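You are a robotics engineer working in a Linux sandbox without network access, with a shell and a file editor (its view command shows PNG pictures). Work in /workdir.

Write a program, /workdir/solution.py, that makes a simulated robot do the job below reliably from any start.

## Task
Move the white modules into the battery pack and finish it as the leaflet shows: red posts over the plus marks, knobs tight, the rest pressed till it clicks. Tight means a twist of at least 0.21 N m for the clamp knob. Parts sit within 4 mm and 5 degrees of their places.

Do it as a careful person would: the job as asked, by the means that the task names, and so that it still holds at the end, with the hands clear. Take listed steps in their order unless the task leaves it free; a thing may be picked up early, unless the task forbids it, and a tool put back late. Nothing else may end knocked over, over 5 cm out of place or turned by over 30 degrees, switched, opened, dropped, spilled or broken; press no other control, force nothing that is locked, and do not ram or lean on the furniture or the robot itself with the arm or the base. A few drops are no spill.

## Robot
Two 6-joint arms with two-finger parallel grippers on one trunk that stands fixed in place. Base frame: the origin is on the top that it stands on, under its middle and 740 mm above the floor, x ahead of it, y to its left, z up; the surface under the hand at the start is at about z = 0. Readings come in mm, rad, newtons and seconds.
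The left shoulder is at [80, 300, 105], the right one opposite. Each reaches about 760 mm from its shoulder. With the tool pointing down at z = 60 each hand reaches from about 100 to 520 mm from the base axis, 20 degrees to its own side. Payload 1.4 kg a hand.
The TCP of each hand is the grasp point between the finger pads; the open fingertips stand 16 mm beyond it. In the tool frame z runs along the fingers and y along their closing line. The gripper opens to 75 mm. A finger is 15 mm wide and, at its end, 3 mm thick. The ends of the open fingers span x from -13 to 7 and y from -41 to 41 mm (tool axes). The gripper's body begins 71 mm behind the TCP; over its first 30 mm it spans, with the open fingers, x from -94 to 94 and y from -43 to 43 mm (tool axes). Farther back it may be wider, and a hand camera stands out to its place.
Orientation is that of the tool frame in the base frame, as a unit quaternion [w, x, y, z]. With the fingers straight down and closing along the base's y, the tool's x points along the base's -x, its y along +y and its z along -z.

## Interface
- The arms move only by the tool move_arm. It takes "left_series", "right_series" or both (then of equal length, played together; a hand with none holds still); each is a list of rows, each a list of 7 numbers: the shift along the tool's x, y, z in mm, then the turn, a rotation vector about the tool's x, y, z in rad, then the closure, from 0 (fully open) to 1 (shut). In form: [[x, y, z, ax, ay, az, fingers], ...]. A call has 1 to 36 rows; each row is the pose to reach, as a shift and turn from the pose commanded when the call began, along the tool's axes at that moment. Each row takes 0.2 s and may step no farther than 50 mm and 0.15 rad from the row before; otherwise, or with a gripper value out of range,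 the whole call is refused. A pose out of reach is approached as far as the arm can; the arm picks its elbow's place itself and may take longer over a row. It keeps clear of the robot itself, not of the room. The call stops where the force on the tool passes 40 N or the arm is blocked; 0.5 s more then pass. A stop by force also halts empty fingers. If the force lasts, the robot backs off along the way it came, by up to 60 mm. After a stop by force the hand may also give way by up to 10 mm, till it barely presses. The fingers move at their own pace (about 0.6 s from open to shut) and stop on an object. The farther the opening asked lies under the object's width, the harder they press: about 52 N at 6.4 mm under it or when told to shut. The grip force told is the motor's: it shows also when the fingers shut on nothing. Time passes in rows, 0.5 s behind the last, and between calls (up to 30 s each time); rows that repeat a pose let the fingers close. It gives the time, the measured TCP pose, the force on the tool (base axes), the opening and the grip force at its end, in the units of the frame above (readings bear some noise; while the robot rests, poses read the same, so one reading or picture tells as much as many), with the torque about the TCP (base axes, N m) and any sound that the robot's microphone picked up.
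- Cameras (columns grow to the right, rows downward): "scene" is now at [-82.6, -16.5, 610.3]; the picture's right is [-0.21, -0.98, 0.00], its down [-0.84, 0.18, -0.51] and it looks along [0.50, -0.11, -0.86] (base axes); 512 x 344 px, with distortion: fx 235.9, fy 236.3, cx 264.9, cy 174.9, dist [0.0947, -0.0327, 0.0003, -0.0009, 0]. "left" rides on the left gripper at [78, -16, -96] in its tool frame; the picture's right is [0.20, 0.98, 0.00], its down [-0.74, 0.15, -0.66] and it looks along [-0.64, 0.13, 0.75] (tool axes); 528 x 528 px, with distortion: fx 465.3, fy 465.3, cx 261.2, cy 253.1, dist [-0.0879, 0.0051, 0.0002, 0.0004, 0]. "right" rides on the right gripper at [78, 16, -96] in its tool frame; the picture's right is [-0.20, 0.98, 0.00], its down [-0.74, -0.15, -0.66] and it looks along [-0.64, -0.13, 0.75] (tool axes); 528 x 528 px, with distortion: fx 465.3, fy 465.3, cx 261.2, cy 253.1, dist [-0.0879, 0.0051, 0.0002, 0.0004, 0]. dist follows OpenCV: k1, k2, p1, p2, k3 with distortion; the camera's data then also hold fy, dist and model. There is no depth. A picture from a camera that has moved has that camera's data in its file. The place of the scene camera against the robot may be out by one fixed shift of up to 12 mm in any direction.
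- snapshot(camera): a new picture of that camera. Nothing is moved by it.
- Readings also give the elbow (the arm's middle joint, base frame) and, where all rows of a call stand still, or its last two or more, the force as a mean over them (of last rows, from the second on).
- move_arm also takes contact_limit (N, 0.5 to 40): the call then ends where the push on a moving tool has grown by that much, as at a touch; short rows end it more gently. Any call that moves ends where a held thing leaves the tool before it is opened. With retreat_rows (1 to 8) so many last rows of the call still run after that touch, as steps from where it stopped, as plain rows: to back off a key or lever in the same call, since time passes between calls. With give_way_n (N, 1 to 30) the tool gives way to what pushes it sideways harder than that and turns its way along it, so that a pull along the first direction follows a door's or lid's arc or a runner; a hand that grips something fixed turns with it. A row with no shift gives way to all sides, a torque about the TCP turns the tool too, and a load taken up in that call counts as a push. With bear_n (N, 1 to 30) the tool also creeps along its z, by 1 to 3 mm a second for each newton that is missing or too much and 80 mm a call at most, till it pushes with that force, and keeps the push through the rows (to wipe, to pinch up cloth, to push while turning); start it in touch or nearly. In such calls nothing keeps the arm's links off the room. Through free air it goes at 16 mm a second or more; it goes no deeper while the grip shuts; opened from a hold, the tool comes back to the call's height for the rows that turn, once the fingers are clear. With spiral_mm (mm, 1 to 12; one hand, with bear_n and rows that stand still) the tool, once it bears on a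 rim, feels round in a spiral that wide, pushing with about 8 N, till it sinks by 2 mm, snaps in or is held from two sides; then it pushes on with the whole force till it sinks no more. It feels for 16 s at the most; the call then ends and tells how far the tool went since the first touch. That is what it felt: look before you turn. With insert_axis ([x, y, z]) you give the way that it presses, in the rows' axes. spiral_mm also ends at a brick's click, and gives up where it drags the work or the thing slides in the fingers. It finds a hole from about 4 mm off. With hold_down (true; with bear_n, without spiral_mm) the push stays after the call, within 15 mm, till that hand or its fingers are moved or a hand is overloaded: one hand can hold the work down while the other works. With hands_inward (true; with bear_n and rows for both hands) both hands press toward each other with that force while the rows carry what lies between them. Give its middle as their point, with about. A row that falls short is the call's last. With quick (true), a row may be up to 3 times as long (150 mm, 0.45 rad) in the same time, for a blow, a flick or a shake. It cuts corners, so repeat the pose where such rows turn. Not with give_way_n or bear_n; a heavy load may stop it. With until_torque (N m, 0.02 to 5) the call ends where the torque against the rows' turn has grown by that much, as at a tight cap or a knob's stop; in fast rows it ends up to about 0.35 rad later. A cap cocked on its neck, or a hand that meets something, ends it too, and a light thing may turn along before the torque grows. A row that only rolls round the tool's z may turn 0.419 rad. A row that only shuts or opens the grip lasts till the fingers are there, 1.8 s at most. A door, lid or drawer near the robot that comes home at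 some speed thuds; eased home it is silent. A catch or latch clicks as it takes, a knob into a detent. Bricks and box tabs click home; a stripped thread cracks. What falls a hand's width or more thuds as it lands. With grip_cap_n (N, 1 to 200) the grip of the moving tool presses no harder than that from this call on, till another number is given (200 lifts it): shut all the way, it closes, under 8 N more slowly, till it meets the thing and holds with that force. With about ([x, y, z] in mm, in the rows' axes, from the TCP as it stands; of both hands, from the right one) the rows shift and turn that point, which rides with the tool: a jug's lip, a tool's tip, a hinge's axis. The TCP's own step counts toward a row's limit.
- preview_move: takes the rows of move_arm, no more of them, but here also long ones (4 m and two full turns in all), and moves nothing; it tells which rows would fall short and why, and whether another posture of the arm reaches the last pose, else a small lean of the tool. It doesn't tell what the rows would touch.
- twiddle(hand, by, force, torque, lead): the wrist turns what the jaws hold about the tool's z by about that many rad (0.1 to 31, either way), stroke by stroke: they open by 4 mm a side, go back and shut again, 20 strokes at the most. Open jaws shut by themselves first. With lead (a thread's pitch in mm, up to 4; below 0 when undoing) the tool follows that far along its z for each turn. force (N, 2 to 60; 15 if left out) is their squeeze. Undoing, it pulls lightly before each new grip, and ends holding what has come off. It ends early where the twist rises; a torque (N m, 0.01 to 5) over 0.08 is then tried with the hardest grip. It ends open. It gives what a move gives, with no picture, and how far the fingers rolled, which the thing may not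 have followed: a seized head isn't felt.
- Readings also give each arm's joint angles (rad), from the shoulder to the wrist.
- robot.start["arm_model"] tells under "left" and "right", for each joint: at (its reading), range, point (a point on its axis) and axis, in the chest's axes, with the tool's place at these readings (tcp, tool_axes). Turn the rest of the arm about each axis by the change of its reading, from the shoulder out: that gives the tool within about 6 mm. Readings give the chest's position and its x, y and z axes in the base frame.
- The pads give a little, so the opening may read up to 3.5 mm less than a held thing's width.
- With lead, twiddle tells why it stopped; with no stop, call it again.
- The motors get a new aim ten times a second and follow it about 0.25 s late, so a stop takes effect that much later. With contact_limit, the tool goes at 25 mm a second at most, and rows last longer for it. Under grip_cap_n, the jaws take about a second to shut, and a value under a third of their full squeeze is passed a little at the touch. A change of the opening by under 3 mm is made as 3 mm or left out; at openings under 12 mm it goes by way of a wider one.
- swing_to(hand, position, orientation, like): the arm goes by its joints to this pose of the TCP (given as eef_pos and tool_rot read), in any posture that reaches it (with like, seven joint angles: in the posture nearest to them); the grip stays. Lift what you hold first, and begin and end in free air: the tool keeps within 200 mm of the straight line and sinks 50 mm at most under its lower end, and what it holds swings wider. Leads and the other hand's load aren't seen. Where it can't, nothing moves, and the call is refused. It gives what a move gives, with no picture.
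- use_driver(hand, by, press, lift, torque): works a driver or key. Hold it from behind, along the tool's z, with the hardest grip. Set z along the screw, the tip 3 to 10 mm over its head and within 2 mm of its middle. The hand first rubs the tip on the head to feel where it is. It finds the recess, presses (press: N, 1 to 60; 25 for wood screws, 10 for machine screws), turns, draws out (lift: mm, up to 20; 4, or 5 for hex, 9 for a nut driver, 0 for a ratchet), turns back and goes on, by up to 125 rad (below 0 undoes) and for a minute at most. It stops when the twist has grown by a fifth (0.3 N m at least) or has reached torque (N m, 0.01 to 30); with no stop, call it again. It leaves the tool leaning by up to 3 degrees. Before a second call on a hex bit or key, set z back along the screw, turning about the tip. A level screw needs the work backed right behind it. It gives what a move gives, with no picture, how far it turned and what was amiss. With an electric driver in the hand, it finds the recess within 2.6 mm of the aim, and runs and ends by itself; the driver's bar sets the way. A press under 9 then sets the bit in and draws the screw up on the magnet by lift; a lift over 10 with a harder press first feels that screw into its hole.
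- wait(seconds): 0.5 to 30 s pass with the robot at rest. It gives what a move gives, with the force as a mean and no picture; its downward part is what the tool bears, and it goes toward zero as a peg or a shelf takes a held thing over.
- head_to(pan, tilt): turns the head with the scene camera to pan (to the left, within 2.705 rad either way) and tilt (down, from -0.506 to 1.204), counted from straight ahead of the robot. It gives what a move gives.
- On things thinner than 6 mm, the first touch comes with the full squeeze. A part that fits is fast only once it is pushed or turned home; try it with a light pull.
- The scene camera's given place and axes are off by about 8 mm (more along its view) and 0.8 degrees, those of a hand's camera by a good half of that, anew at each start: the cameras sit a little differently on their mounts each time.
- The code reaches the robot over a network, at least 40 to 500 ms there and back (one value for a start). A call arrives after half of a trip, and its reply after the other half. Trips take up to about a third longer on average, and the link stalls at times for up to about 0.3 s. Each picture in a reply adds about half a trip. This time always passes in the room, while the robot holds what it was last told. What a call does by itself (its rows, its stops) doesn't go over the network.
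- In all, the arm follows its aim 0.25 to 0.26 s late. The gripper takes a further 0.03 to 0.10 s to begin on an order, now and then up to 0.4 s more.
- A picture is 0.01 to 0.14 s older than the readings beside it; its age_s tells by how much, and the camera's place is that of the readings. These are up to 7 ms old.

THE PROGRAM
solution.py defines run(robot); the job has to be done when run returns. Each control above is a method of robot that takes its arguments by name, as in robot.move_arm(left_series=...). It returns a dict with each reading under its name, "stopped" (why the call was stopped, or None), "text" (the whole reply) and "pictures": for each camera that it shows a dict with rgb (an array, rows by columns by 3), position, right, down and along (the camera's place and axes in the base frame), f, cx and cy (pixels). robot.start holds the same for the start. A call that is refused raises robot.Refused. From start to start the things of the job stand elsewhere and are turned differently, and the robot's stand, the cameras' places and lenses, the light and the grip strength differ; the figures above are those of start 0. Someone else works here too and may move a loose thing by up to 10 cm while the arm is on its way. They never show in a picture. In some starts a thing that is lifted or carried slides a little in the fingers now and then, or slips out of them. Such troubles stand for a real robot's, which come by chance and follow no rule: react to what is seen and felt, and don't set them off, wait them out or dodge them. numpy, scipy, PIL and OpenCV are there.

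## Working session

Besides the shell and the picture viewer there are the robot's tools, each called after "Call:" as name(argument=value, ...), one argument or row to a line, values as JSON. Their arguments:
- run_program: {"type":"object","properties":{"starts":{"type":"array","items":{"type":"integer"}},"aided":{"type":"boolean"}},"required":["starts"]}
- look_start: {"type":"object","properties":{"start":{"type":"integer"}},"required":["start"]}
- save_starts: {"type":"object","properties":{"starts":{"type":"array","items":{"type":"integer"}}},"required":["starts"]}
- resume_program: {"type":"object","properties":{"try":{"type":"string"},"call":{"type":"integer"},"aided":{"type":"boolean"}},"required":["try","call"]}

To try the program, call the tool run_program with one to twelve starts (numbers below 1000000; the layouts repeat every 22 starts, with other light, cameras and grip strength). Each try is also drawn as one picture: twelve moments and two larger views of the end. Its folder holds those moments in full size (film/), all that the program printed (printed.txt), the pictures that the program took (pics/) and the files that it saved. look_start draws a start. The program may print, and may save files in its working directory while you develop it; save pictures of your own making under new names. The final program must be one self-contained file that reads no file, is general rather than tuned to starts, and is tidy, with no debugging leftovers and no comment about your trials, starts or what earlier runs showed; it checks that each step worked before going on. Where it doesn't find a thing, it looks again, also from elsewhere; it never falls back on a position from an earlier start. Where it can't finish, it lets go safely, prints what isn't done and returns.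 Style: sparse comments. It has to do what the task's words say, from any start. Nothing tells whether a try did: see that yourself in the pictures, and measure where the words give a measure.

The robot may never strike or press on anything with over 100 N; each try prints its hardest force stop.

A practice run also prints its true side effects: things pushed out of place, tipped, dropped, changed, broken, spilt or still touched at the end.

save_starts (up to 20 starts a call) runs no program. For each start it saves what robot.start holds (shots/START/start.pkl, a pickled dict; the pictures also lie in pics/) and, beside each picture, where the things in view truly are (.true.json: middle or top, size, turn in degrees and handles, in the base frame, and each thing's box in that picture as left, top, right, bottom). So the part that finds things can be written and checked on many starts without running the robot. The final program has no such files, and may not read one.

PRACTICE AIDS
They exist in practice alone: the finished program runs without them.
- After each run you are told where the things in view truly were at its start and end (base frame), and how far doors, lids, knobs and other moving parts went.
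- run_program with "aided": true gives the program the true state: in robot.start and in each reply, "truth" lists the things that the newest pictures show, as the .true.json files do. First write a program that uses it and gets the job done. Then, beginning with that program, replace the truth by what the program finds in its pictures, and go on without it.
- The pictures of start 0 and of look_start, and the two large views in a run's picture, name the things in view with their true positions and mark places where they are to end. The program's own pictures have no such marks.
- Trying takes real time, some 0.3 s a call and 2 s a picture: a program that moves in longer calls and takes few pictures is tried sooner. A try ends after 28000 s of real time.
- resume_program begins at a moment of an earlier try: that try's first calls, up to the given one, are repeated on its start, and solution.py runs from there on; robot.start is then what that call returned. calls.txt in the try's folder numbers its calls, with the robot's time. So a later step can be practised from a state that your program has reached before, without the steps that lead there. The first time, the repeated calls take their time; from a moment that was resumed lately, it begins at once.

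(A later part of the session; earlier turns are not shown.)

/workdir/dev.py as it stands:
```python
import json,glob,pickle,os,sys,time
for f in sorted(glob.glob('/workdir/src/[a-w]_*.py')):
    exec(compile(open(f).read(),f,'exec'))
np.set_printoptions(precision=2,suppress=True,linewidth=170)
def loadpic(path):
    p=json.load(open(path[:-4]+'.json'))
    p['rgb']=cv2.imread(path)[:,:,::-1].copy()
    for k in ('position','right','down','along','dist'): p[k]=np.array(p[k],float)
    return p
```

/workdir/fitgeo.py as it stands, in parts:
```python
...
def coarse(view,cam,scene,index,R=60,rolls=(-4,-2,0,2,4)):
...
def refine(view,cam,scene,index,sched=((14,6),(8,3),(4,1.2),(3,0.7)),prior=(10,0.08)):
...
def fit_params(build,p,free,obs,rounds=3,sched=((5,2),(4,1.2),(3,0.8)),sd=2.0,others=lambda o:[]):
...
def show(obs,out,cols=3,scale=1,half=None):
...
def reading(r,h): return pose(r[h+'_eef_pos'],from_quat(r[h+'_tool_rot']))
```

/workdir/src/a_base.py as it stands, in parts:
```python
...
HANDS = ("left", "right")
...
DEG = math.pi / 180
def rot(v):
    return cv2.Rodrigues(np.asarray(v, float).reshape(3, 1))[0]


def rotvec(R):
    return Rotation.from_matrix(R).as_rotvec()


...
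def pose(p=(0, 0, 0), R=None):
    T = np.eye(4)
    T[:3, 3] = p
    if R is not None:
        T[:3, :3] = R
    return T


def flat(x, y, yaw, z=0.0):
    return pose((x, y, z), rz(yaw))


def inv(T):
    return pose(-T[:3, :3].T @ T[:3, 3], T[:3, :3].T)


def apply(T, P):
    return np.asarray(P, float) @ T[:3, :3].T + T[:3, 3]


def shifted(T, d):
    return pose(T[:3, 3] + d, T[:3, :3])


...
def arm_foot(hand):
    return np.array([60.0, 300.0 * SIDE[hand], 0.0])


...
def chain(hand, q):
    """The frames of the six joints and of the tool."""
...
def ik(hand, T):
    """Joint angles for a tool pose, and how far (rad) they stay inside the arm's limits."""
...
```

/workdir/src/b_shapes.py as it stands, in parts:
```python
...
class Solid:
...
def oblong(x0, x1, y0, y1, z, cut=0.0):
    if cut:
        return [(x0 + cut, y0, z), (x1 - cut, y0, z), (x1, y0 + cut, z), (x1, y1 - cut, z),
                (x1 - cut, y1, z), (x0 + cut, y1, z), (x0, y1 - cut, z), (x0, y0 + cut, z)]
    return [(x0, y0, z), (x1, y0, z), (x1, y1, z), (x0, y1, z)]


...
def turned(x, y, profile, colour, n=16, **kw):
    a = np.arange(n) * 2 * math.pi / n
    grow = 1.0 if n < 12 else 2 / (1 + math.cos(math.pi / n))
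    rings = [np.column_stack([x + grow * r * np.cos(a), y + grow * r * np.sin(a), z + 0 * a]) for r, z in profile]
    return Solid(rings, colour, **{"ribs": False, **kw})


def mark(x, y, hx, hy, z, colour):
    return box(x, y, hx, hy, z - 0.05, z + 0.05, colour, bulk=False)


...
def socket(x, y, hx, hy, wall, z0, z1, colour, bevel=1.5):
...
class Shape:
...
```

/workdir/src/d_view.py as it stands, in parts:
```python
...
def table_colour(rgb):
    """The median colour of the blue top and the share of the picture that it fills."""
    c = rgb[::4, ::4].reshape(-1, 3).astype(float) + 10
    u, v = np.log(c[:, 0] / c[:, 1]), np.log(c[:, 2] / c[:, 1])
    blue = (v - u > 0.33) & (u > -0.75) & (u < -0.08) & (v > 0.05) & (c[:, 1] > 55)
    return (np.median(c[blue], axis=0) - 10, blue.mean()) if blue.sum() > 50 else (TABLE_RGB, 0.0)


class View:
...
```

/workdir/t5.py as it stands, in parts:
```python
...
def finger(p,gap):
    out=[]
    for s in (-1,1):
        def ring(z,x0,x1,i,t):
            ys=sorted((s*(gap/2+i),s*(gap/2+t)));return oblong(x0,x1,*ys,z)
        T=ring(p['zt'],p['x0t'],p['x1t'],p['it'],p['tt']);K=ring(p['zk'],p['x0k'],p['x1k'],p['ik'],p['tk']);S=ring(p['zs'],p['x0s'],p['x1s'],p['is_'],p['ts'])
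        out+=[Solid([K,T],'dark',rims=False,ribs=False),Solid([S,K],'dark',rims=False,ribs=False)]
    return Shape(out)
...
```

View /workdir/v/m.png

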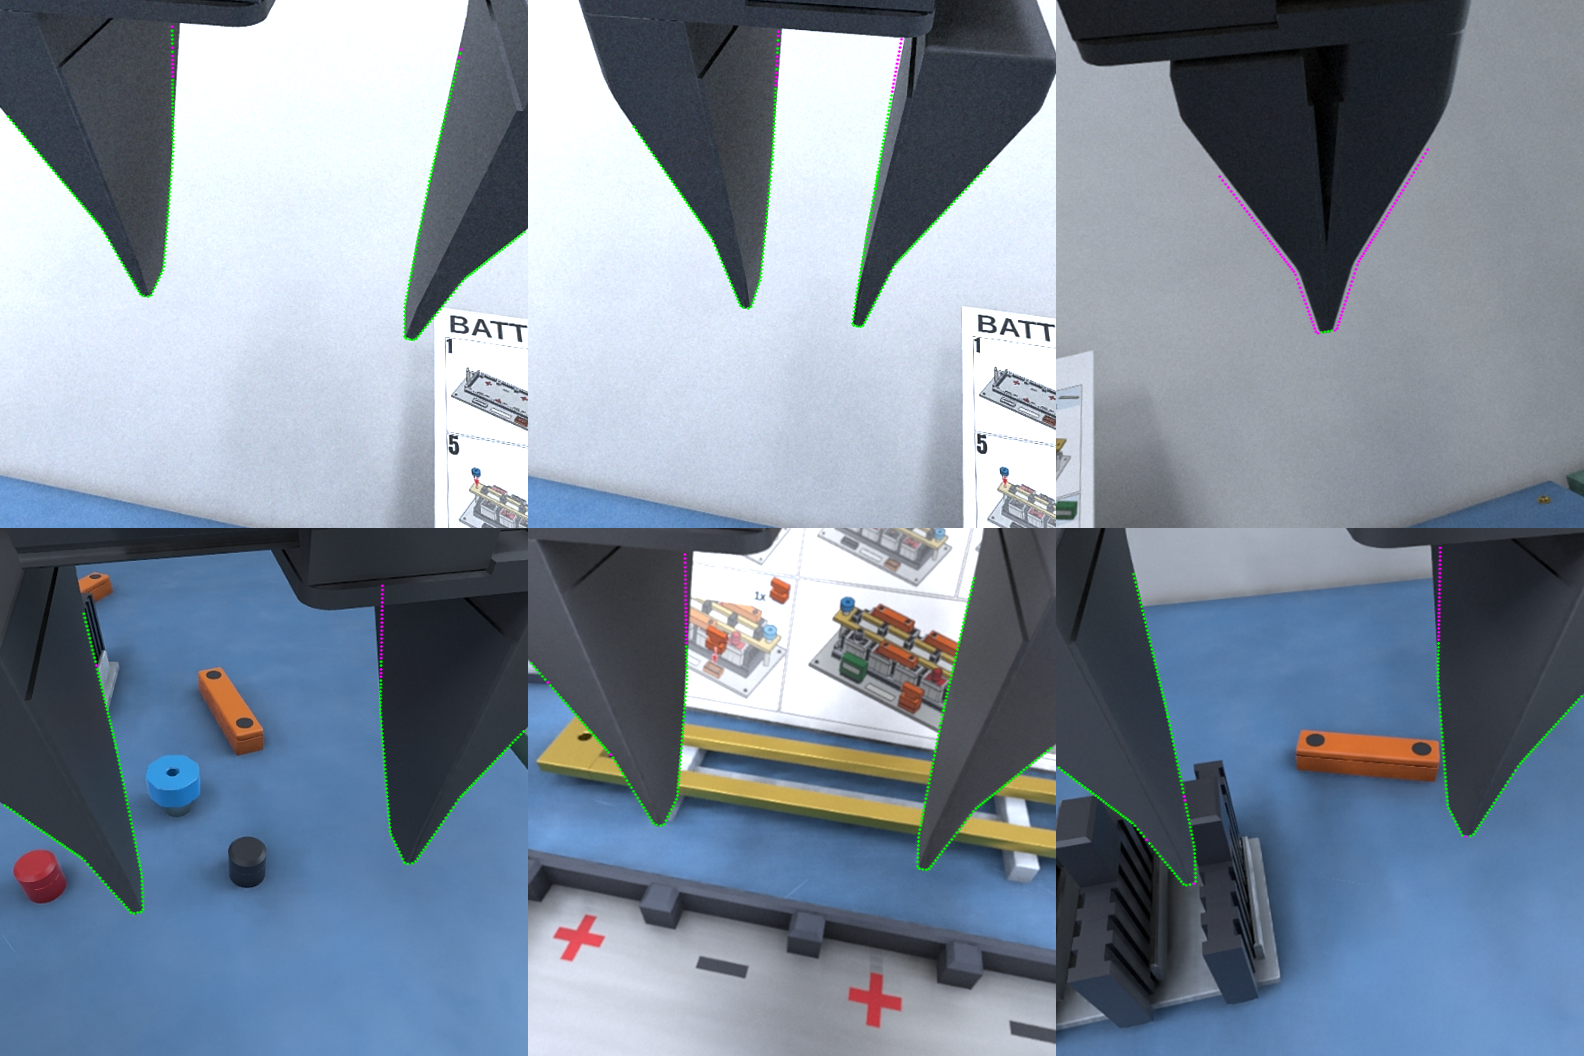

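```bash
cd /workdir; cat > src/c_models.py <<'E'


# The gripper, in the tool's frame: height, least and greatest x, inner and outer face of a finger.

FINGER = ((16.0, -5.7, 6.0, 0.0, 2.9), (-11.4, -30.3, 6.2, 0.85, 7.7), (-52.0, -53.5, 6.3, 2.0, 24.5),
          (-71.0, -94.0, 8.0, 2.0, 25.0))


def gripper_shape(gap):
    solids = [box(-42, 0, 54, 75, -100, -63, "dark", edges=False)]
    for s in (-1, 1):
        rings = [oblong(x0, x1, *sorted((s * (gap / 2 + i), s * (gap / 2 + o))), z) for z, x0, x1, i, o in FINGER]
        solids += [Solid(rings[k:k + 2], "dark", rims=False, ribs=False, edges=k < 2) for k in range(3)]
    return Shape(solids)
E
cat > t6.py <<'E'
exec(open('fitgeo.py').read())
p=dict(yc=-26,zf=6,pitch=66,my=36,ml=11,mw=2.7,wy=58.5,wo=64,wz=26,wb=2.5,wx=146,ex=140,eo=147,ez=32,ey=62,eb=2.5,nx=7.3,ny=48.3,nz=22,nb=2.5,sx=162,sr=6,sz=68,pr=3,
 ax=-66,ay=-90,ahx=27,ahy=10,aw=4,az=18,bx=66,by=-90,bhx=21,bhy=12,bw=4,bz=18,lx=35,ly=-90,lh=9)
def chassis(p):
    g=type('P',(),p)
    S=[box(0,g.yc,176,90,0,g.zf,'steel')]
    for s in (-1,1):
        S.append(Solid([oblong(-g.wx,g.wx,*sorted((s*(g.wy+i),s*g.wo)),z) for z,i in ((g.zf,0),(g.wz-g.wb,0),(g.wz,g.wb))],'dark'))
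        S.append(Solid([oblong(*sorted((s*(g.ex+i),s*g.eo)),-g.ey,g.ey,z) for z,i in ((g.zf,0),(g.ez-g.eb,0),(g.ez,g.eb))],'dark'))
        S+=[turned(s*g.sx,0,((g.sr,g.zf),(g.sr,g.sz)),'shiny'),turned(s*g.sx,0,((g.pr,g.sz),(g.pr,83),(g.pr-1,84)),'shiny')]
        for k in range(-2,3):
            S.append(Solid([oblong(k*g.pitch-g.nx+i,k*g.pitch+g.nx-i,*sorted((s*(g.ny+i),s*(g.wy+0.5))),z) for z,i in ((g.zf,0),(g.nz-g.nb,0),(g.nz,g.nb))],'dark'))
        for k in range(4):
            x=(k-1.5)*g.pitch;plus=(k%2==0)==(s>0)
            S.append(mark(x,s*g.my,g.ml,g.mw,g.zf,'red' if plus else 'dark'))
            if plus: S.append(mark(x,s*g.my,g.mw,g.ml,g.zf,'red'))
    S+=socket(g.ax,g.ay,g.ahx,g.ahy,g.aw,g.zf,g.az,'dark')+socket(g.bx,g.by,g.bhx,g.bhy,g.bw,g.zf,g.bz,'orange')
    return Shape(S)
mounts=pickle.load(open('mounts.pkl','rb'))
obs=[]
sh=chassis(p)
for s in (3,5,10,17):
    st,calls=pickle.load(open(f'runs/005_start{s}/log.pkl','rb'))
    t=[t for t in st['truth'] if t['name']=='pack chassis'][0]
    T=flat(*t['centre'][:2],t['yaw']*DEG)@pose((0,26,0))
    for n,kw,r,note in calls:
        if note and note[0]=='chassis':
            h=kw['camera'];tb=table_colour(st['pictures'][h]['rgb'])[0]
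            v=View(r['pictures'][h],tb);rd=reading(note[2][h],h)
            M=mounts[s,h];cam=rd@M;gs=gripper_shape(75)
            t0=time.time()
            cam,sc=coarse(v,cam,[(sh,T),(gs,rd)],0,R=48);t1=time.time()
            for sched in (((14,6),(8,3)),((6,2),(4,1.2))):
                cam,E,w,res=refine(v,cam,[(sh,T),(gs,cam@inv(M))],0,sched)
            v.maps={};v.hue=v.hue.astype(np.float16);v.sat=v.sat.astype(np.float16)
            obs.append(dict(view=v,cam=cam,T=T,others=[(gs,cam@inv(M))],E=E,w=w,s=s,h=h,rd=rd,r_=note[2][h],cmd=note[1][h],M=M,sc=sc,told=v.told))
            if len(obs)%3!=1: obs[-1]['view']=None;obs[-1]['pic']=r['pictures'][h];obs[-1]['tb']=tb
    print(s,t1-t0,time.time()-t1,np.array([o['w'].mean() for o in obs if o['s']==s]))
use=[o for o in obs if o['view'] is not None and o['w'].mean()>0.35]
free=[k for k in p if k not in('lx','ly','lh','wb','eb','nb')]
fit_params(chassis,p,free,use,sched=((7,3),(5,2),(4,1.2),(3,0.8)))
fit_params(chassis,p,free+['wb','eb','nb'],use,sched=((3,1.0),(3,0.7),(3,0.7)))
show(use[2::10][:6],'v/m.png')
sh=chassis(p)
for o in obs:
    v=o['view'] or View(o['pic'],o['tb'])
    o['cam'],E,w,res=refine(v,o['cam'],[(sh,o['T'])]+o['others'],0,((8,3),(4,1.2),(3,0.7)))
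    o['q']=w.mean();o['n']=len(w)
pickle.dump([{k:o[k] for k in ('cam','T','s','h','rd','r_','cmd','M','q','n','told')} for o in obs],open('kin.pkl','wb'))
print(np.array([o['q'] for o in obs]))
E
time python3 t6.py
```

```text
3 0.14557766914367676 0.22561430931091309 [0.58 0.59 0.55 0.53 0.63 0.53 0.61 0.49 0.56 0.51 0.47 0.61 0.52 0.63 0.53 0.5  0.58 0.5  0.58 0.6  0.47 0.53 0.58 0.57 0.41 0.39 0.51 0.6  0.53 0.53 0.4  0.49 0.38
 0.44 0.44 0.51 0.47 0.44 0.54 0.44 0.54 0.56 0.51 0.5  0.54 0.42 0.44 0.46]
5 0.12145495414733887 0.17388510704040527 [0.63 0.54 0.52 0.59 0.57 0.63 0.66 0.64 0.63 0.51 0.55 0.62 0.57 0.6  0.61 0.64 0.66 0.59 0.58 0.64 0.64 0.58 0.6  0.66 0.47 0.57 0.51 0.54 0.55 0.56 0.53 0.57 0.54
 0.58 0.61 0.51 0.61 0.51 0.52 0.58 0.58 0.49 0.61 0.63 0.55 0.54 0.54 0.56]
10 0.11875510215759277 0.1712791919708252 [0.71 0.58 0.65 0.61 0.56 0.57 0.64 0.57 0.54 0.6  0.55 0.54 0.59 0.5  0.7  0.69 0.6  0.56 0.58 0.61 0.61 0.61 0.51 0.56 0.57 0.54 0.53 0.54 0.55 0.59 0.59 0.56 0.47
 0.5  0.53 0.59 0.56 0.55 0.53 0.52 0.55 0.55 0.55 0.51 0.54 0.5  0.52 0.56]
17 0.12589359283447266 0.1957554817199707 [0.51 0.6  0.56 0.48 0.63 0.59 0.59 0.56 0.64 0.57 0.61 0.55 0.59 0.61 0.48 0.6  0.59 0.55 0.57 0.48 0.58 0.64 0.6  0.56 0.6  0.54 0.56 0.53 0.53 0.56 0.56 0.65 0.59
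 0.54 0.61 0.56 0.62 0.52 0.55 0.57 0.54 0.51 0.53 0.55 0.54 0.6  0.57 0.58]
yc=-23.75(0.01) zf=2.45(0.03) pitch=66.35(0.01) my=36.24(0.01) ml=11.09(0.01) mw=2.79(0.01) wy=58.99(0.01) wo=65.80(0.01) wz=19.62(0.03) wx=146.77(0.03) ex=139.74(0.01) eo=147.58(0.01) ez=30.30(0.03) ey=59.16(0.02) nx=7.29(0.01) ny=48.74(0.01) nz=20.38(0.03) sx=160.79(0.02) sr=5.81(0.01) sz=62.25(0.05) pr=2.42(0.02) ax=-68.75(0.03) ay=-92.69(0.01) ahx=25.82(0.03) ahy=7.82(0.01) aw=1.56(0.02) az=14.21(0.04) bx=71.08(0.03) by=-94.54(0.01) bhx=21.49(0.03) bhy=12.45(0.01) bw=4.96(0.02) bz=14.68(0.04)
inlier 0.6126543260512737 rms 0.5134840150202247
yc=-23.58(0.01) zf=1.30(0.03) pitch=66.24(0.01) my=36.15(0.01) ml=11.07(0.01) mw=2.78(0.01) wy=59.16(0.01) wo=65.67(0.01) wz=18.40(0.03) wx=146.50(0.02) ex=140.46(0.01) eo=147.32(0.01) ez=29.46(0.03) ey=59.03(0.02) nx=7.27(0.01) ny=48.61(0.01) nz=19.30(0.03) sx=160.52(0.02) sr=5.82(0.01) sz=60.96(0.04) pr=2.58(0.01) ax=-69.59(0.02) ay=-92.49(0.01) ahx=25.70(0.02) ahy=7.80(0.01) aw=1.44(0.01) az=12.81(0.03) bx=71.86(0.03) by=-94.32(0.01) bhx=21.44(0.03) bhy=12.47(0.01) bw=4.97(0.02) bz=13.42(0.04) wb=1.71(0.01) eb=0.02(0.01) nb=2.49(0.01)
inlier 0.6314839883821333 rms 0.41435268536975456
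[0.67 0.65 0.53 0.63 0.72 0.45 0.69 0.63 0.66 0.57 0.46 0.69 0.61 0.7  0.6  0.63 0.64 0.63 0.66 0.67 0.42 0.64 0.68 0.66 0.44 0.34 0.59 0.67 0.6  0.58 0.56 0.57 0.29
 0.58 0.57 0.58 0.57 0.53 0.56 0.53 0.62 0.62 0.65 0.56 0.58 0.52 0.49 0.57 0.66 0.6  0.67 0.62 0.61 0.68 0.71 0.67 0.67 0.63 0.65 0.64 0.68 0.66 0.69 0.67 0.68 0.65
 0.64 0.73 0.69 0.66 0.66 0.67 0.62 0.62 0.5  0.6  0.38 0.66 0.61 0.63 0.62 0.63 0.63 0.49 0.7  0.59 0.44 0.68 0.62 0.43 0.64 0.68 0.62 0.62 0.64 0.63 0.71 0.65 0.68
 0.65 0.61 0.66 0.66 0.68 0.63 0.65 0.64 0.47 0.65 0.59 0.72 0.73 0.68 0.69 0.61 0.69 0.66 0.66 0.54 0.67 0.64 0.6  0.56 0.6  0.54 0.63 0.63 0.62 0.35 0.62 0.6  0.64
 0.61 0.62 0.6  0.6  0.61 0.56 0.58 0.57 0.59 0.67 0.6  0.58 0.57 0.61 0.64 0.63 0.69 0.68 0.68 0.62 0.73 0.66 0.66 0.66 0.67 0.65 0.46 0.68 0.69 0.63 0.7  0.57 0.66
 0.68 0.66 0.64 0.66 0.64 0.65 0.67 0.59 0.65 0.66 0.66 0.66 0.64 0.65 0.66 0.67 0.6  0.61 0.64 0.65 0.6  0.63 0.62 0.5  0.67 0.65 0.64]
real	2m30.936s
user	4m38.259s
sys	0m2.948s
```

View /workdir/v/m.png

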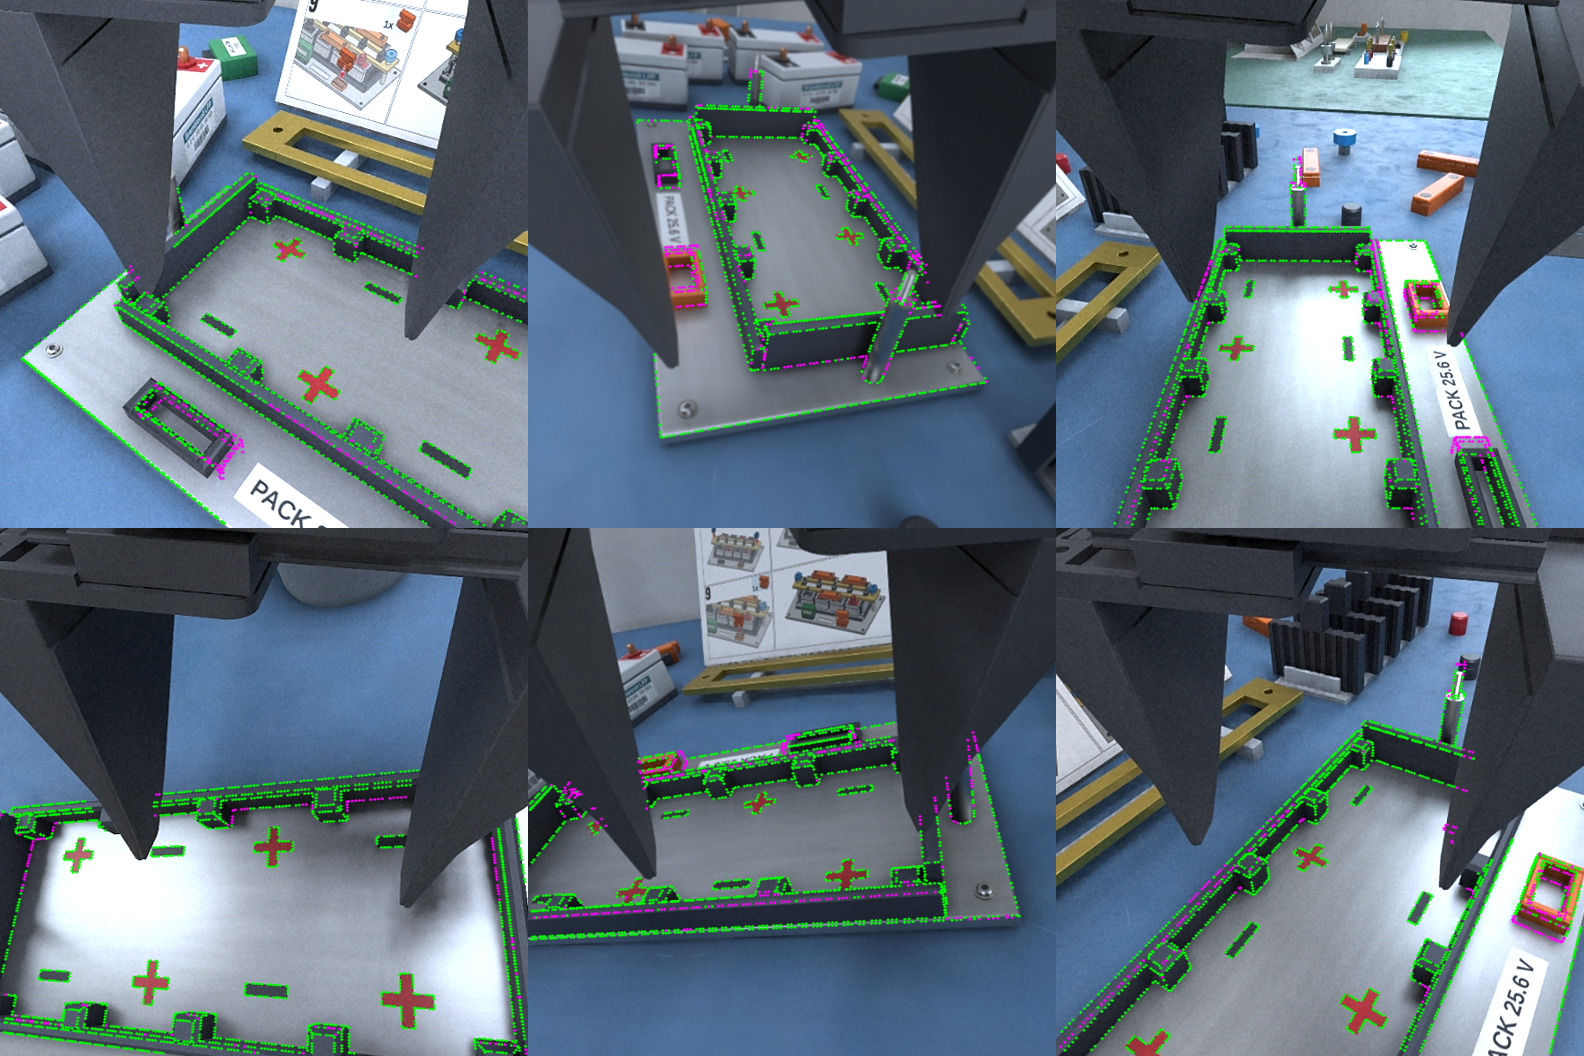

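```bash
cd /workdir; export OMP_NUM_THREADS=1 OPENBLAS_NUM_THREADS=1; python3 - <<'E'
s=open('t6.py').read()
a=s.index('p=dict(');b=s.index('def chassis')
s=s[:a]+'''p=dict(yc=-24,zf=6,z0=0,zt=84,pitch=66,my=36,ml=11,mw=2.75,wy=58.5,wo=65.5,wz=24,wb=2.5,wx=146,ex=139.5,eo=146.5,ez=34,ey=58.5,eb=2.5,nx=7.25,ny=48.4,nz=24,nb=2.5,sx=160,sr=6,sz=66,pr=3,
 ax=-74,ay=-94,ahx=27,ahy=10,aw=4.5,az=18,bx=72,by=-94,bhx=21.4,bhy=12.4,bw=5,bz=18,lx=35,ly=-90,lh=9,px=176,py=90)
'''+s[b:]
s=s.replace("box(0,g.yc,176,90,0,g.zf","box(0,g.yc,g.px,g.py,g.z0,g.zf").replace("(g.pr,83),(g.pr-1,84)","(g.pr,g.zt-1),(g.pr-1,g.zt)").replace("pose((0,26,0))","pose((0,24,0))")
s=s.replace("'wb','eb','nb')]","'wb','eb','nb','zf','pitch')]").replace("o['w'].mean()>0.35","o['w'].mean()>0.5")
s=s.replace("    print(s,t1-t0,time.time()-t1,np.array([o['w'].mean() for o in obs if o['s']==s]))\n","").replace("print(np.array([o['q'] for o in obs]))","print(np.sort([o['q'] for o in obs])[::8])")
s=s.replace("show(use[2::10][:6],'v/m.png')","show(use[2::10][:2],'v/m.png',2,1.5)")
open('t6.py','w').write(s)
E
time python3 t6.py
```

```text
yc=-23.79(0.01) z0=4.67(0.04) zt=79.89(0.04) my=36.01(0.01) ml=11.03(0.01) mw=2.77(0.01) wy=58.57(0.01) wo=65.53(0.01) wz=22.55(0.01) wx=146.01(0.03) ex=139.30(0.01) eo=146.86(0.02) ez=34.13(0.02) ey=58.79(0.02) nx=7.24(0.01) ny=48.42(0.01) nz=23.85(0.01) sx=160.00(0.02) sr=5.87(0.01) sz=63.05(0.03) pr=2.72(0.01) ax=-75.00(0.02) ay=-93.96(0.01) ahx=25.54(0.01) ahy=9.57(0.01) aw=4.99(0.01) az=17.15(0.02) bx=75.02(0.02) by=-94.02(0.01) bhx=20.53(0.01) bhy=12.55(0.01) bw=5.06(0.01) bz=17.27(0.02) px=175.47(0.02) py=89.31(0.01)
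inlier 0.6730386575003835 rms 0.4577272207023364
yc=-23.93(0.01) z0=4.80(0.03) zt=79.98(0.03) my=36.00(0.01) ml=11.03(0.01) mw=2.77(0.01) wy=58.92(0.01) wo=65.46(0.01) wz=22.80(0.01) wx=145.97(0.02) ex=139.95(0.01) eo=146.79(0.01) ez=34.05(0.01) ey=58.79(0.02) nx=7.24(0.01) ny=48.41(0.01) nz=23.94(0.01) sx=159.97(0.02) sr=5.89(0.01) sz=63.13(0.03) pr=2.83(0.01) ax=-75.02(0.01) ay=-93.92(0.01) ahx=25.55(0.01) ahy=9.57(0.01) aw=4.95(0.01) az=17.10(0.02) bx=74.99(0.01) by=-93.94(0.01) bhx=20.56(0.01) bhy=12.55(0.01) bw=5.04(0.01) bz=17.21(0.02) px=175.43(0.02) py=89.13(0.01) wb=1.52(0.01) eb=0.02(0.01) nb=2.48(0.01)
inlier 0.6935314246806484 rms 0.3804990703544786
[0.59 0.62 0.63 0.64 0.65 0.66 0.67 0.67 0.68 0.68 0.69 0.69 0.69 0.7  0.7  0.7  0.71 0.71 0.71 0.72 0.72 0.73 0.73 0.74]
real	2m25.451s
user	2m21.151s
sys	0m3.496s
```

View /workdir/v/m.png

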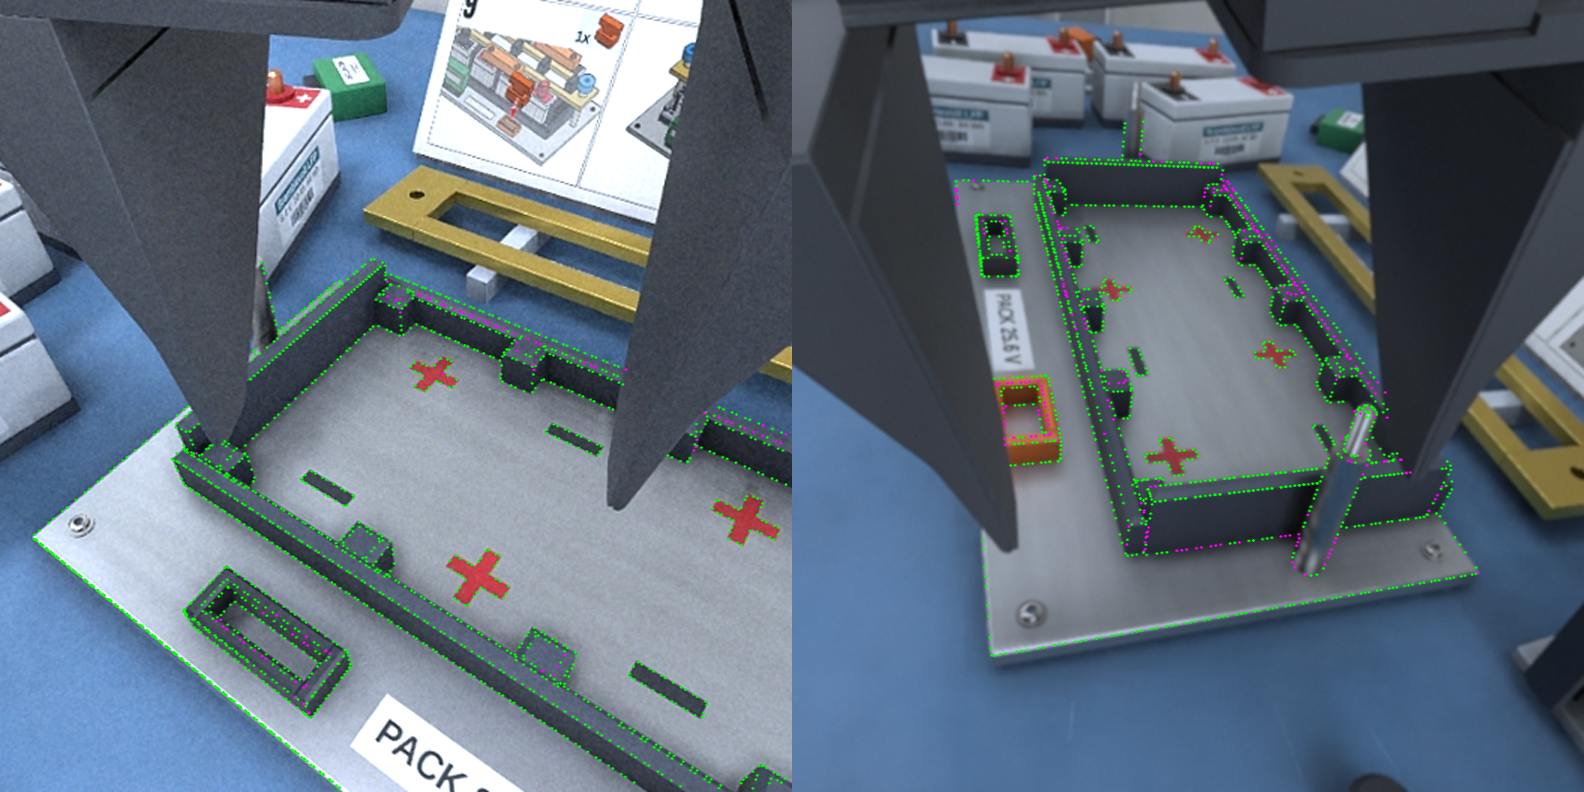

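```bash
cd /workdir; cat > t7.py <<'E'
exec(open('fitgeo.py').read())
from scipy.optimize import least_squares
K=pickle.load(open('kin.pkl','rb'))
for o in K:
    o['cam']=shifted(o['cam'],(0,0,4));o['tool']=o['cam']@inv(o['M']);o['q6']=ik(o['h'],o['rd'])[0];o['qc']=ik(o['h'],o['cmd'])[0]
for s in (3,5):
  for h in HANDS:
    O=[o for o in K if o['s']==s and o['h']==h]
    print(s,h)
    for o in O[:8]:
        D=inv(o['rd'])@o['tool'];qt=ik(h,o['tool'])[0]
        print(o['q6'],'base',o['tool'][:3,3]-o['rd'][:3,3],'toolrot',rotvec(D[:3,:3])/DEG,'dq',(qt-o['q6'])/DEG, 'told',(inv(o['rd'])@o['told'])[:3,3])
E
python3 t7.py
```

```text
3 left
[-0.88  0.24  1.36  1.38 -0.04 -0.09] base [ 5.31  6.88 -0.45] toolrot [-1.38  2.06  2.72] dq [ 0.48  1.7  -1.93  2.35 -1.18  3.1 ] told [ 78.45 -17.04 -95.65]
[-0.77  0.33  1.34  1.43  0.1   0.97] base [5.14 3.37 0.16] toolrot [0.97 2.07 2.59] dq [ 0.2   1.88 -2.36  2.44 -1.21  2.98] told [ 78.08 -16.07 -95.06]
[-0.3  -0.1   1.91  1.08  0.36  1.27] base [ 0.7   1.57 -1.91] toolrot [1.46 1.37 2.06] dq [-0.33  1.29 -1.08  1.56 -0.99  2.37] told [ 78.18 -16.79 -95.27]
[-0.21 -0.27  1.86  1.42  0.1   1.64] base [ 0.09 -1.51 -1.21] toolrot [1.66 0.19 2.53] dq [-0.62  1.08 -0.61  1.12 -0.4   2.06] told [ 77.74 -16.71 -95.51]
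[-0.47  0.15  1.54  1.41  0.1  -0.69] base [ 0.79  5.84 -0.57] toolrot [-2.11  0.62  2.37] dq [ 0.07  1.49 -1.68  2.   -1.28  2.6 ] told [ 78.5  -16.38 -95.03]
[ 0.12 -0.34  2.1   1.35  0.41  1.14] base [-0.53 -1.65 -0.73] toolrot [1.21 1.11 1.9 ] dq [-1.18  0.9  -0.46  0.75 -0.55  1.28] told [ 78.46 -16.75 -95.51]
[-0.66  0.23  1.55  1.37 -0.01 -1.09] base [ 1.59  6.36 -0.32] toolrot [-2.38 -0.09  2.57] dq [ 0.25  1.73 -2.05  2.36 -1.24  2.78] told [ 78.94 -16.32 -95.31]
[-0.94  0.26  1.42  1.41 -0.06 -1.72] base [ 3.97  6.55 -3.28] toolrot [-1.97 -1.63  2.73] dq [ 0.55  1.86 -1.93  2.2  -1.35  3.12] told [ 78.86 -16.04 -95.61]
3 right
[ 0.53  0.13  1.71  1.07 -0.53 -0.42] base [ 3.24 -5.84 -3.28] toolrot [ 0.49  2.42 -1.78] dq [-0.17  1.67 -1.81  2.5   1.45 -3.09] told [ 77.31  16.51 -97.6 ]
[ 0.81 -0.12  1.89  1.02 -0.13 -0.67] base [ 4.32 -6.88 -3.39] toolrot [-0.62  2.53 -2.65] dq [-0.6   1.42 -0.83  1.83  0.95 -3.51] told [ 77.32  15.74 -97.91]
[ 0.71  0.37  1.29  1.27 -0.31 -1.05] base [ 2.4  -4.52 -2.77] toolrot [-1.48  2.37 -2.4 ] dq [ 0.03  1.81 -2.22  2.93  1.39 -3.11] told [ 77.67  15.96 -97.68]
[ 0.99  0.63  0.99  1.19  0.12 -1.69] base [ 2.84 -4.6  -5.3 ] toolrot [-2.65  0.79 -3.42] dq [-0.25  1.52 -1.62  2.59  1.11 -3.34] told [ 78.52  15.53 -97.74]
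[ 0.7   0.08  1.64  1.22  0.12 -1.44] base [ 2.44 -1.23 -1.76] toolrot [-2.01  1.16 -3.71] dq [ 0.07  1.56 -1.27  1.86  0.97 -3.36] told [ 78.41  15.27 -97.96]
[ 0.48  0.25  1.52  1.26 -0.3  -1.39] base [ 2.09 -2.04 -0.95] toolrot [-2.04  1.59 -2.62] dq [ 0.23  1.91 -2.37  2.75  1.28 -3.05] told [ 77.48  15.76 -97.96]
[ 0.83  0.6   1.12  1.35 -0.31  1.13] base [ 3.33 -8.66 -5.36] toolrot [ 3.14 -0.56 -2.13] dq [-0.32  2.26 -3.08  3.57  1.91 -3.22] told [ 78.32  16.91 -97.91]
[ 0.91  0.6   1.01  1.4  -0.03  0.6 ] base [ 3.9  -9.14 -3.51] toolrot [ 2.66  1.32 -2.78] dq [-0.33  2.02 -2.54  3.08  1.48 -3.16] told [ 77.41  16.33 -97.98]
5 left
[-0.66 -0.24  1.89  1.31  0.06  1.05] base [ 0.03 -5.34  3.15] toolrot [-1.99  0.52  2.69] dq [-2.45 -0.93  0.36 -1.01 -1.9   0.22] told [ 78.9  -15.66 -95.26]
[-0.86 -0.88  2.4   1.18  0.09  1.09] base [-1.64 -5.85  5.38] toolrot [-2.37  0.27  3.14] dq [-6.52 -1.43  0.07 -0.91 -4.33 -2.78] told [ 78.99 -16.21 -95.44]
[-1.13 -0.36  2.06  1.13 -0.01  0.27] base [-1.21 -6.95  0.91] toolrot [-1.95 -0.55  3.02] dq [-3.17  0.27 -0.06 -1.14 -2.75  0.04] told [ 78.65 -15.62 -95.71]
[-1.05  0.24  1.6   1.04 -0.04  1.78] base [-4.85 -9.33  1.75] toolrot [-0.75  1.62  3.08] dq [-1.99 -0.04  0.39 -1.33 -1.96  1.23] told [ 78.9  -16.72 -95.41]
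[-1.04 -0.1   1.9   1.33 -0.04  1.7 ] base [ -3.42 -10.51   1.76] toolrot [-0.86  1.8   2.95] dq [-2.91  0.22 -0.19 -0.96 -1.75  0.09] told [ 78.67 -16.8  -95.55]
[-0.73  0.12  1.68  1.41  0.09 -0.36] base [-1.01 -4.44 -1.63] toolrot [-1.3  -1.98  3.05] dq [-2.21 -0.64  0.53 -1.48 -1.78  0.73] told [ 77.7  -15.82 -95.3 ]
[-0.89 -0.11  1.74  1.41 -0.12  1.5 ] base [-2.49 -8.76  2.89] toolrot [-1.31  1.55  2.4 ] dq [-2.78 -0.15  0.05 -0.73 -1.94 -0.23] told [ 78.18 -16.18 -95.52]
[-0.65 -0.52  2.06  1.25  0.    1.69] base [-2.5  -6.69  5.29] toolrot [-1.41  1.56  3.03] dq [-3.86 -1.13  0.29 -0.66 -2.77 -0.54] told [ 78.63 -16.64 -95.36]
5 right
[ 1.24 -0.52  2.14  1.28  0.25  0.72] base [-0.48 -6.21 -1.44] toolrot [0.35 1.17 2.43] dq [-1.79 -0.75  0.56  0.9  -0.95  0.92] told [ 77.93  16.23 -98.02]
[ 0.68 -0.16  1.96  1.14 -0.34 -1.62] base [-2.75 -6.74 -0.93] toolrot [-1.01 -0.29  2.95] dq [-0.99  0.13 -0.2   1.5  -0.44  1.56] told [ 77.63  16.44 -97.78]
[ 0.47 -0.22  2.01  1.33 -0.34 -1.33] base [-2.8  -3.84  0.27] toolrot [-0.8  -0.26  2.82] dq [-1.07  0.32 -0.23  1.05 -0.47  1.43] told [ 77.64  16.96 -97.88]
[ 0.86 -0.08  1.74  1.3  -0.1  -0.25] base [-2.47 -5.42 -0.89] toolrot [-0.54  0.74  3.01] dq [-1.08 -0.33  0.55  0.74 -0.53  1.85] told [ 78.18  16.7  -97.76]
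[ 1.14 -0.59  2.23  1.22  0.13  0.09] base [-1.49 -6.56 -2.01] toolrot [-0.45  1.03  2.6 ] dq [-2.09 -0.75  0.62  0.88 -1.11  0.69] told [ 78.49  16.21 -97.56]
[ 1.06  0.34  1.37  1.3  -0.23 -0.64] base [-3.22 -7.23 -1.52] toolrot [-0.74  0.91  2.92] dq [-0.4  -0.38  0.95  0.73 -0.12  2.23] told [ 78.03  16.83 -98.01]
[ 0.86 -0.06  1.88  1.29 -0.11 -0.88] base [-3.6  -5.25 -0.35] toolrot [-0.99  0.21  2.81] dq [-0.79 -0.17  0.32  0.85 -0.51  1.91] told [ 78.33  17.19 -97.68]
[ 1.01 -0.    1.78  1.12 -0.17 -0.5 ] base [-1.71 -7.73 -1.67] toolrot [-0.46  0.92  2.95] dq [-0.91 -0.39  0.7   0.89 -0.2   1.88] told [ 77.59  16.65 -97.98]
```

```bash
cd /workdir; export OMP_NUM_THREADS=1 OPENBLAS_NUM_THREADS=1; cat > t8.py <<'E'
exec(open('fitgeo.py').read())
from scipy.optimize import least_squares
K=pickle.load(open('kin.pkl','rb'))
MASS=[(1,(0,0,132),1.47),(2,(-54,0,121),0.98),(3,(-40,0,55),0.47),(4,(0,0,35),0.4),(5,(5,0,85),0.65)]
def gravity(h,q):
    F=chain(h,q);ax=[2,1,1,1,0,2];tau=np.zeros(6)
    for k,c,m in MASS:
        p=apply(F[k],c)
        for j in range(k+1): tau[j]+=np.cross(p-F[j][:3,3],(0,0,-9.81*m))@F[j][:3,ax[j]]/1000
    return tau
for o in K:
    o['cam']=shifted(o['cam'],(0,0,4));o['tool']=o['cam']@inv(o['M']);o['q6']=ik(o['h'],o['rd'])[0];o['qc']=ik(o['h'],o['cmd'])[0];o['g']=gravity(o['h'],o['q6'])
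    o['sg']=np.tanh((o['qc']-o['q6'])/0.003)
def links(h,q,L):
    F=chain(h,q);T=F[-1].copy()
    for k in range(6): T[:3,3]+=F[k][:3,:3]@L[3*k:3*k+3]
    return T
def model(o,x,use):
    h=o['h'];i=0;P={}
    for n,k in (('off',6),('base',6),('tool',6),('flex',6),('play',6),('gain',6),('len',18),('ecc',12),('gs',6)):
        P[n]=x[i:i+k] if n in use else np.zeros(k);i+=k*(n in use)
    q=o['q6']
    q=q+DEG*(P['off']+P['flex']*o['g']+P['play']*o['sg']+P['gain']*q+P['ecc'][:6]*np.sin(q)+P['ecc'][6:]*np.cos(q)+P['gs']*np.tanh(o['g']/0.1))
    f=arm_foot(h)
    return pose(f+P['base'][:3],rot(P['base'][3:]*DEG))@pose(-f)@links(h,q,P['len'])@pose(P['tool'][:3],rot(P['tool'][3:]*DEG))
N=dict(off=6,base=6,tool=6,flex=6,play=6,gain=6,len=18,ecc=12,gs=6)
if __name__=='__main__':
  for use in (('off',),('off','base'),('off','base','tool'),('off','base','tool','flex'),('off','base','tool','flex','play'),('off','base','tool','flex','gain'),('off','base','tool','flex','len'),('off','base','tool','flex','ecc'),('off','base','tool','flex','gs')):
    allr=[]
    for s in (3,5,10,17):
      for h in HANDS:
        O=[o for o in K if o['s']==s and o['h']==h]
        def f(x):
            r=[]
            for o in O:
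                T=model(o,x,use);r+=[*(o['tool'][:3,3]-T[:3,3]),*(rotvec(o['tool'][:3,:3]@T[:3,:3].T)/DEG*4)]
            return np.r_[r,x*0.1]
        n=sum(N[u] for u in use);sol=least_squares(f,np.zeros(n),loss='soft_l1',max_nfev=8)
        r=sol.fun[:-n].reshape(-1,6);r[:,3:]/=4;allr.append(r)
        if use==('off','base','tool','flex'): print(s,h,sol.x)
    print(use,np.sqrt((np.vstack(allr)**2).mean(0)))
E
time python3 t8.py
```

```text
('off',) [1.65 1.92 1.53 0.35 0.28 0.2 ]
('off', 'base') [0.73 0.96 0.44 0.22 0.16 0.18]
('off', 'base', 'tool') [0.87 1.23 0.86 0.21 0.16 0.19]
3 left [ 0.35  0.65 -0.43  1.61 -0.54  2.09  2.12 -1.37  0.54  0.77  0.14  0.34 -0.87  1.12 -0.3  -0.12 -0.24  1.23  0.   -0.07 -0.    0.55 -1.28 -0.02]
3 right [-0.13  0.06 -0.03  0.78  1.1  -1.43  0.25 -0.09  0.19 -0.35 -0.13 -0.13 -0.06 -0.26 -0.19 -0.13  0.24 -1.23 -0.    0.06  0.01  0.42  0.09  0.  ]
5 left [-0.23  0.16  0.08 -1.11 -0.27  1.31 -1.05 -0.37 -0.44  0.6  -1.4  -0.24 -0.26  0.63  0.1  -0.1  -0.11  0.83  0.    0.04 -0.05  0.19  0.37  0.03]
5 right [-0.13 -0.49 -0.43  0.5  -0.29  1.43  1.86 -1.35  0.06  0.1   0.02 -0.13 -0.13  0.5  -0.05  0.01 -0.07  1.05 -0.    0.07  0.15  0.96  0.8   0.01]
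10 left [ 0.08  0.15  0.32 -1.85  1.97  0.08 -2.38  0.18 -0.61 -0.23 -1.79  0.08 -0.44  0.01 -0.21  0.04 -0.08  0.08 -0.    0.07  0.02  0.01  2.12  0.01]
10 right [ 0.03  0.5  -0.23  1.87  2.18 -2.99  1.01 -0.07  0.48 -0.59  0.93  0.03  0.08 -0.94 -0.49  0.04 -0.12 -2.27 -0.   -0.04 -0.1   0.86  0.08  0.  ]
17 left [-0.14 -0.11  1.71 -2.06 -0.13 -1.02 -0.24  0.9   1.25  0.2  -1.08 -0.14 -0.18 -0.46 -1.59 -0.04 -0.16 -0.66 -0.    0.05 -0.1   0.62  0.6   4.71]
17 right [-0.32  0.22 -0.06  0.58  1.11  1.54  0.01  0.06  0.15 -0.59 -0.52 -0.33  0.01  0.24 -0.16  0.09 -0.13  1.36  0.   -0.01  0.03  0.57 -0.05  0.  ]
('off', 'base', 'tool', 'flex') [1.08 1.27 0.91 0.29 0.23 0.32]
('off', 'base', 'tool', 'flex', 'play') [1.18 0.94 0.76 0.25 0.26 0.44]
('off', 'base', 'tool', 'flex', 'gain') [1.27 1.24 0.81 0.24 0.21 0.46]
('off', 'base', 'tool', 'flex', 'len') [1.01 1.4  0.8  0.28 0.2  0.34]
('off', 'base', 'tool', 'flex', 'ecc') [1.13 1.03 0.84 0.23 0.22 0.41]
('off', 'base', 'tool', 'flex', 'gs') [1.17 1.31 0.86 0.25 0.21 0.49]
real	0m45.868s
user	0m45.289s
sys	0m0.092s
```

```bash
cd /workdir; export OMP_NUM_THREADS=1 OPENBLAS_NUM_THREADS=1; python3 - <<'E'
s=open('t8.py').read()
s=s[:s.index("if __name__")]+'''
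SD=dict(off=[2]*6,base=[3,3,3,1,1,1],tool=[0.5,0.5,0.5,0.3,0.3,0.3],flex=[0.01,0.15,0.2,0.7,0.7,0.1],play=[0.3]*6,gain=[0.5]*6,len=[1]*18,ecc=[0.3]*12,gs=[0.3]*6)
def solve(O,use):
    def f(x):
        r=[]
        for o in O:
            T=model(o,x,use);r+=[*(o['tool'][:3,3]-T[:3,3]),*(rotvec(o['tool'][:3,:3]@T[:3,:3].T)/DEG*4)]
        return np.array(r)
    sd=np.concatenate([SD[u] for u in N if u in use]);n=len(sd);x=np.zeros(n)
    for it in range(2):
        r=f(x);J=np.array([(r-f(x+1e-3*e))/1e-3 for e in np.eye(n)]).T;w=np.ones(len(r));d=np.zeros(n)
        for k in range(5):
            d=np.linalg.solve(J.T@(J*w[:,None])/0.4**2+np.diag(1/sd**2),J.T@(w*r)/0.4**2-x/sd**2)
            w=1/(1+((r-J@d)/1.2)**2)
        x=x+d
    r=f(x).reshape(-1,6);r[:,3:]/=4
    return x,r
if __name__=='__main__':
  B=('off','base','tool')
  for use in (('off','base'),B,B+('flex',),B+('flex','play'),B+('flex','gain'),B+('flex','len'),B+('flex','ecc'),B+('flex','gs'),tuple(N)):
    allr=[];xs=[]
    for s in (3,5,10,17):
      for h in HANDS:
        x,r=solve([o for o in K if o['s']==s and o['h']==h],use);allr.append(r);xs.append(x)
    r=np.vstack(allr);print(use,np.sqrt((r**2).mean(0)),np.median(np.abs(r),0)*1.48)
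    if use==B+('flex','play'): print(np.array(xs))
'''
open('t8.py','w').write(s)
E
time python3 t8.py
```

```text
('off', 'base') [0.69 0.77 0.4  0.21 0.15 0.18] [0.52 0.69 0.33 0.19 0.15 0.22]
('off', 'base', 'tool') [0.62 0.67 0.39 0.16 0.13 0.18] [0.46 0.67 0.32 0.13 0.12 0.22]
('off', 'base', 'tool', 'flex') [0.56 0.58 0.35 0.12 0.12 0.18] [0.39 0.58 0.34 0.1  0.12 0.22]
('off', 'base', 'tool', 'flex', 'play') [0.28 0.3  0.24 0.08 0.08 0.07] [0.27 0.27 0.22 0.08 0.09 0.06]
[[  0.14   0.05   0.5    1.9   -0.55   2.77  10.79  -4.55  -2.13  -0.09  -1.05   0.03  -0.08   0.09  -0.49  -0.05  -0.16   0.04   0.     0.06  -0.02   0.61   0.76
    0.    -0.18  -0.04  -0.02  -0.08  -0.12  -0.09]
 [  0.53   0.16   0.53   2.49   0.69  -2.27  13.66   0.29  -4.62  -0.06  -1.09   0.13  -0.23  -0.03  -0.65   0.02  -0.14  -0.04   0.     0.05  -0.12   0.43   0.45
    0.    -0.16  -0.07  -0.02  -0.07  -0.13  -0.08]
 [ -0.02   0.41  -0.09  -1.21  -0.7    2.63  -4.76  -3.22  -1.31   0.12  -1.15  -0.01  -0.34   0.15  -0.69  -0.07  -0.1    0.02   0.     0.05  -0.02   0.18   0.58
   -0.    -0.18  -0.03  -0.02  -0.07  -0.11  -0.11]
 [  0.19   0.11   0.03   0.99  -0.87   3.04   6.74  -5.19  -1.73  -0.09  -0.7    0.05  -0.21   0.13  -0.04   0.04  -0.11   0.03   0.     0.04  -0.02   0.33   0.87
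   -0.    -0.2   -0.03  -0.04  -0.07  -0.13  -0.08]
 [  0.59   0.62  -0.05  -2.39   1.59   0.79 -10.36   0.87   1.15   0.09  -0.95   0.15  -0.24   0.07  -0.53  -0.06  -0.13  -0.     0.     0.02  -0.01   0.27   0.35
    0.    -0.17  -0.03   0.01  -0.04  -0.14  -0.06]
 [  1.01  -0.39   0.91   2.3    1.64  -4.3   13.67   0.46  -1.06  -0.12  -0.29   0.25  -0.44   0.04  -0.13   0.12  -0.19  -0.11   0.     0.04  -0.09   0.6    0.45
   -0.    -0.19  -0.07   0.05  -0.06  -0.16  -0.08]
 [ -0.18   0.4    0.51  -1.68  -0.06  -1.58  -0.82   1.4    0.35   0.09  -1.28  -0.04  -0.18  -0.01  -0.62  -0.05  -0.1   -0.03   0.     0.04   0.01   0.48   0.33
    0.    -0.17  -0.03  -0.02  -0.1   -0.16  -0.1 ]
 [  0.05   0.35   0.57   0.97   1.33   3.8    5.77   0.33  -1.53   0.03  -1.02   0.01  -0.15   0.11  -0.25   0.09  -0.18   0.05   0.     0.03  -0.07   0.5    0.6
    0.    -0.17  -0.06  -0.    -0.06  -0.11  -0.09]]
('off', 'base', 'tool', 'flex', 'gain') [0.55 0.52 0.34 0.12 0.12 0.15] [0.41 0.52 0.33 0.11 0.1  0.16]
('off', 'base', 'tool', 'flex', 'len') [0.54 0.53 0.33 0.12 0.12 0.18] [0.45 0.52 0.3  0.1  0.1  0.22]
('off', 'base', 'tool', 'flex', 'ecc') [0.55 0.52 0.33 0.12 0.12 0.15] [0.38 0.5  0.33 0.11 0.11 0.14]
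('off', 'base', 'tool', 'flex', 'gs') [0.54 0.58 0.35 0.11 0.12 0.18] [0.39 0.6  0.32 0.1  0.1  0.21]
('off', 'base', 'tool', 'flex', 'play', 'gain', 'len', 'ecc', 'gs') [0.26 0.25 0.22 0.07 0.07 0.06] [0.26 0.21 0.2  0.07 0.07 0.05]
real	0m14.763s
user	0m14.725s
sys	0m0.028s
```

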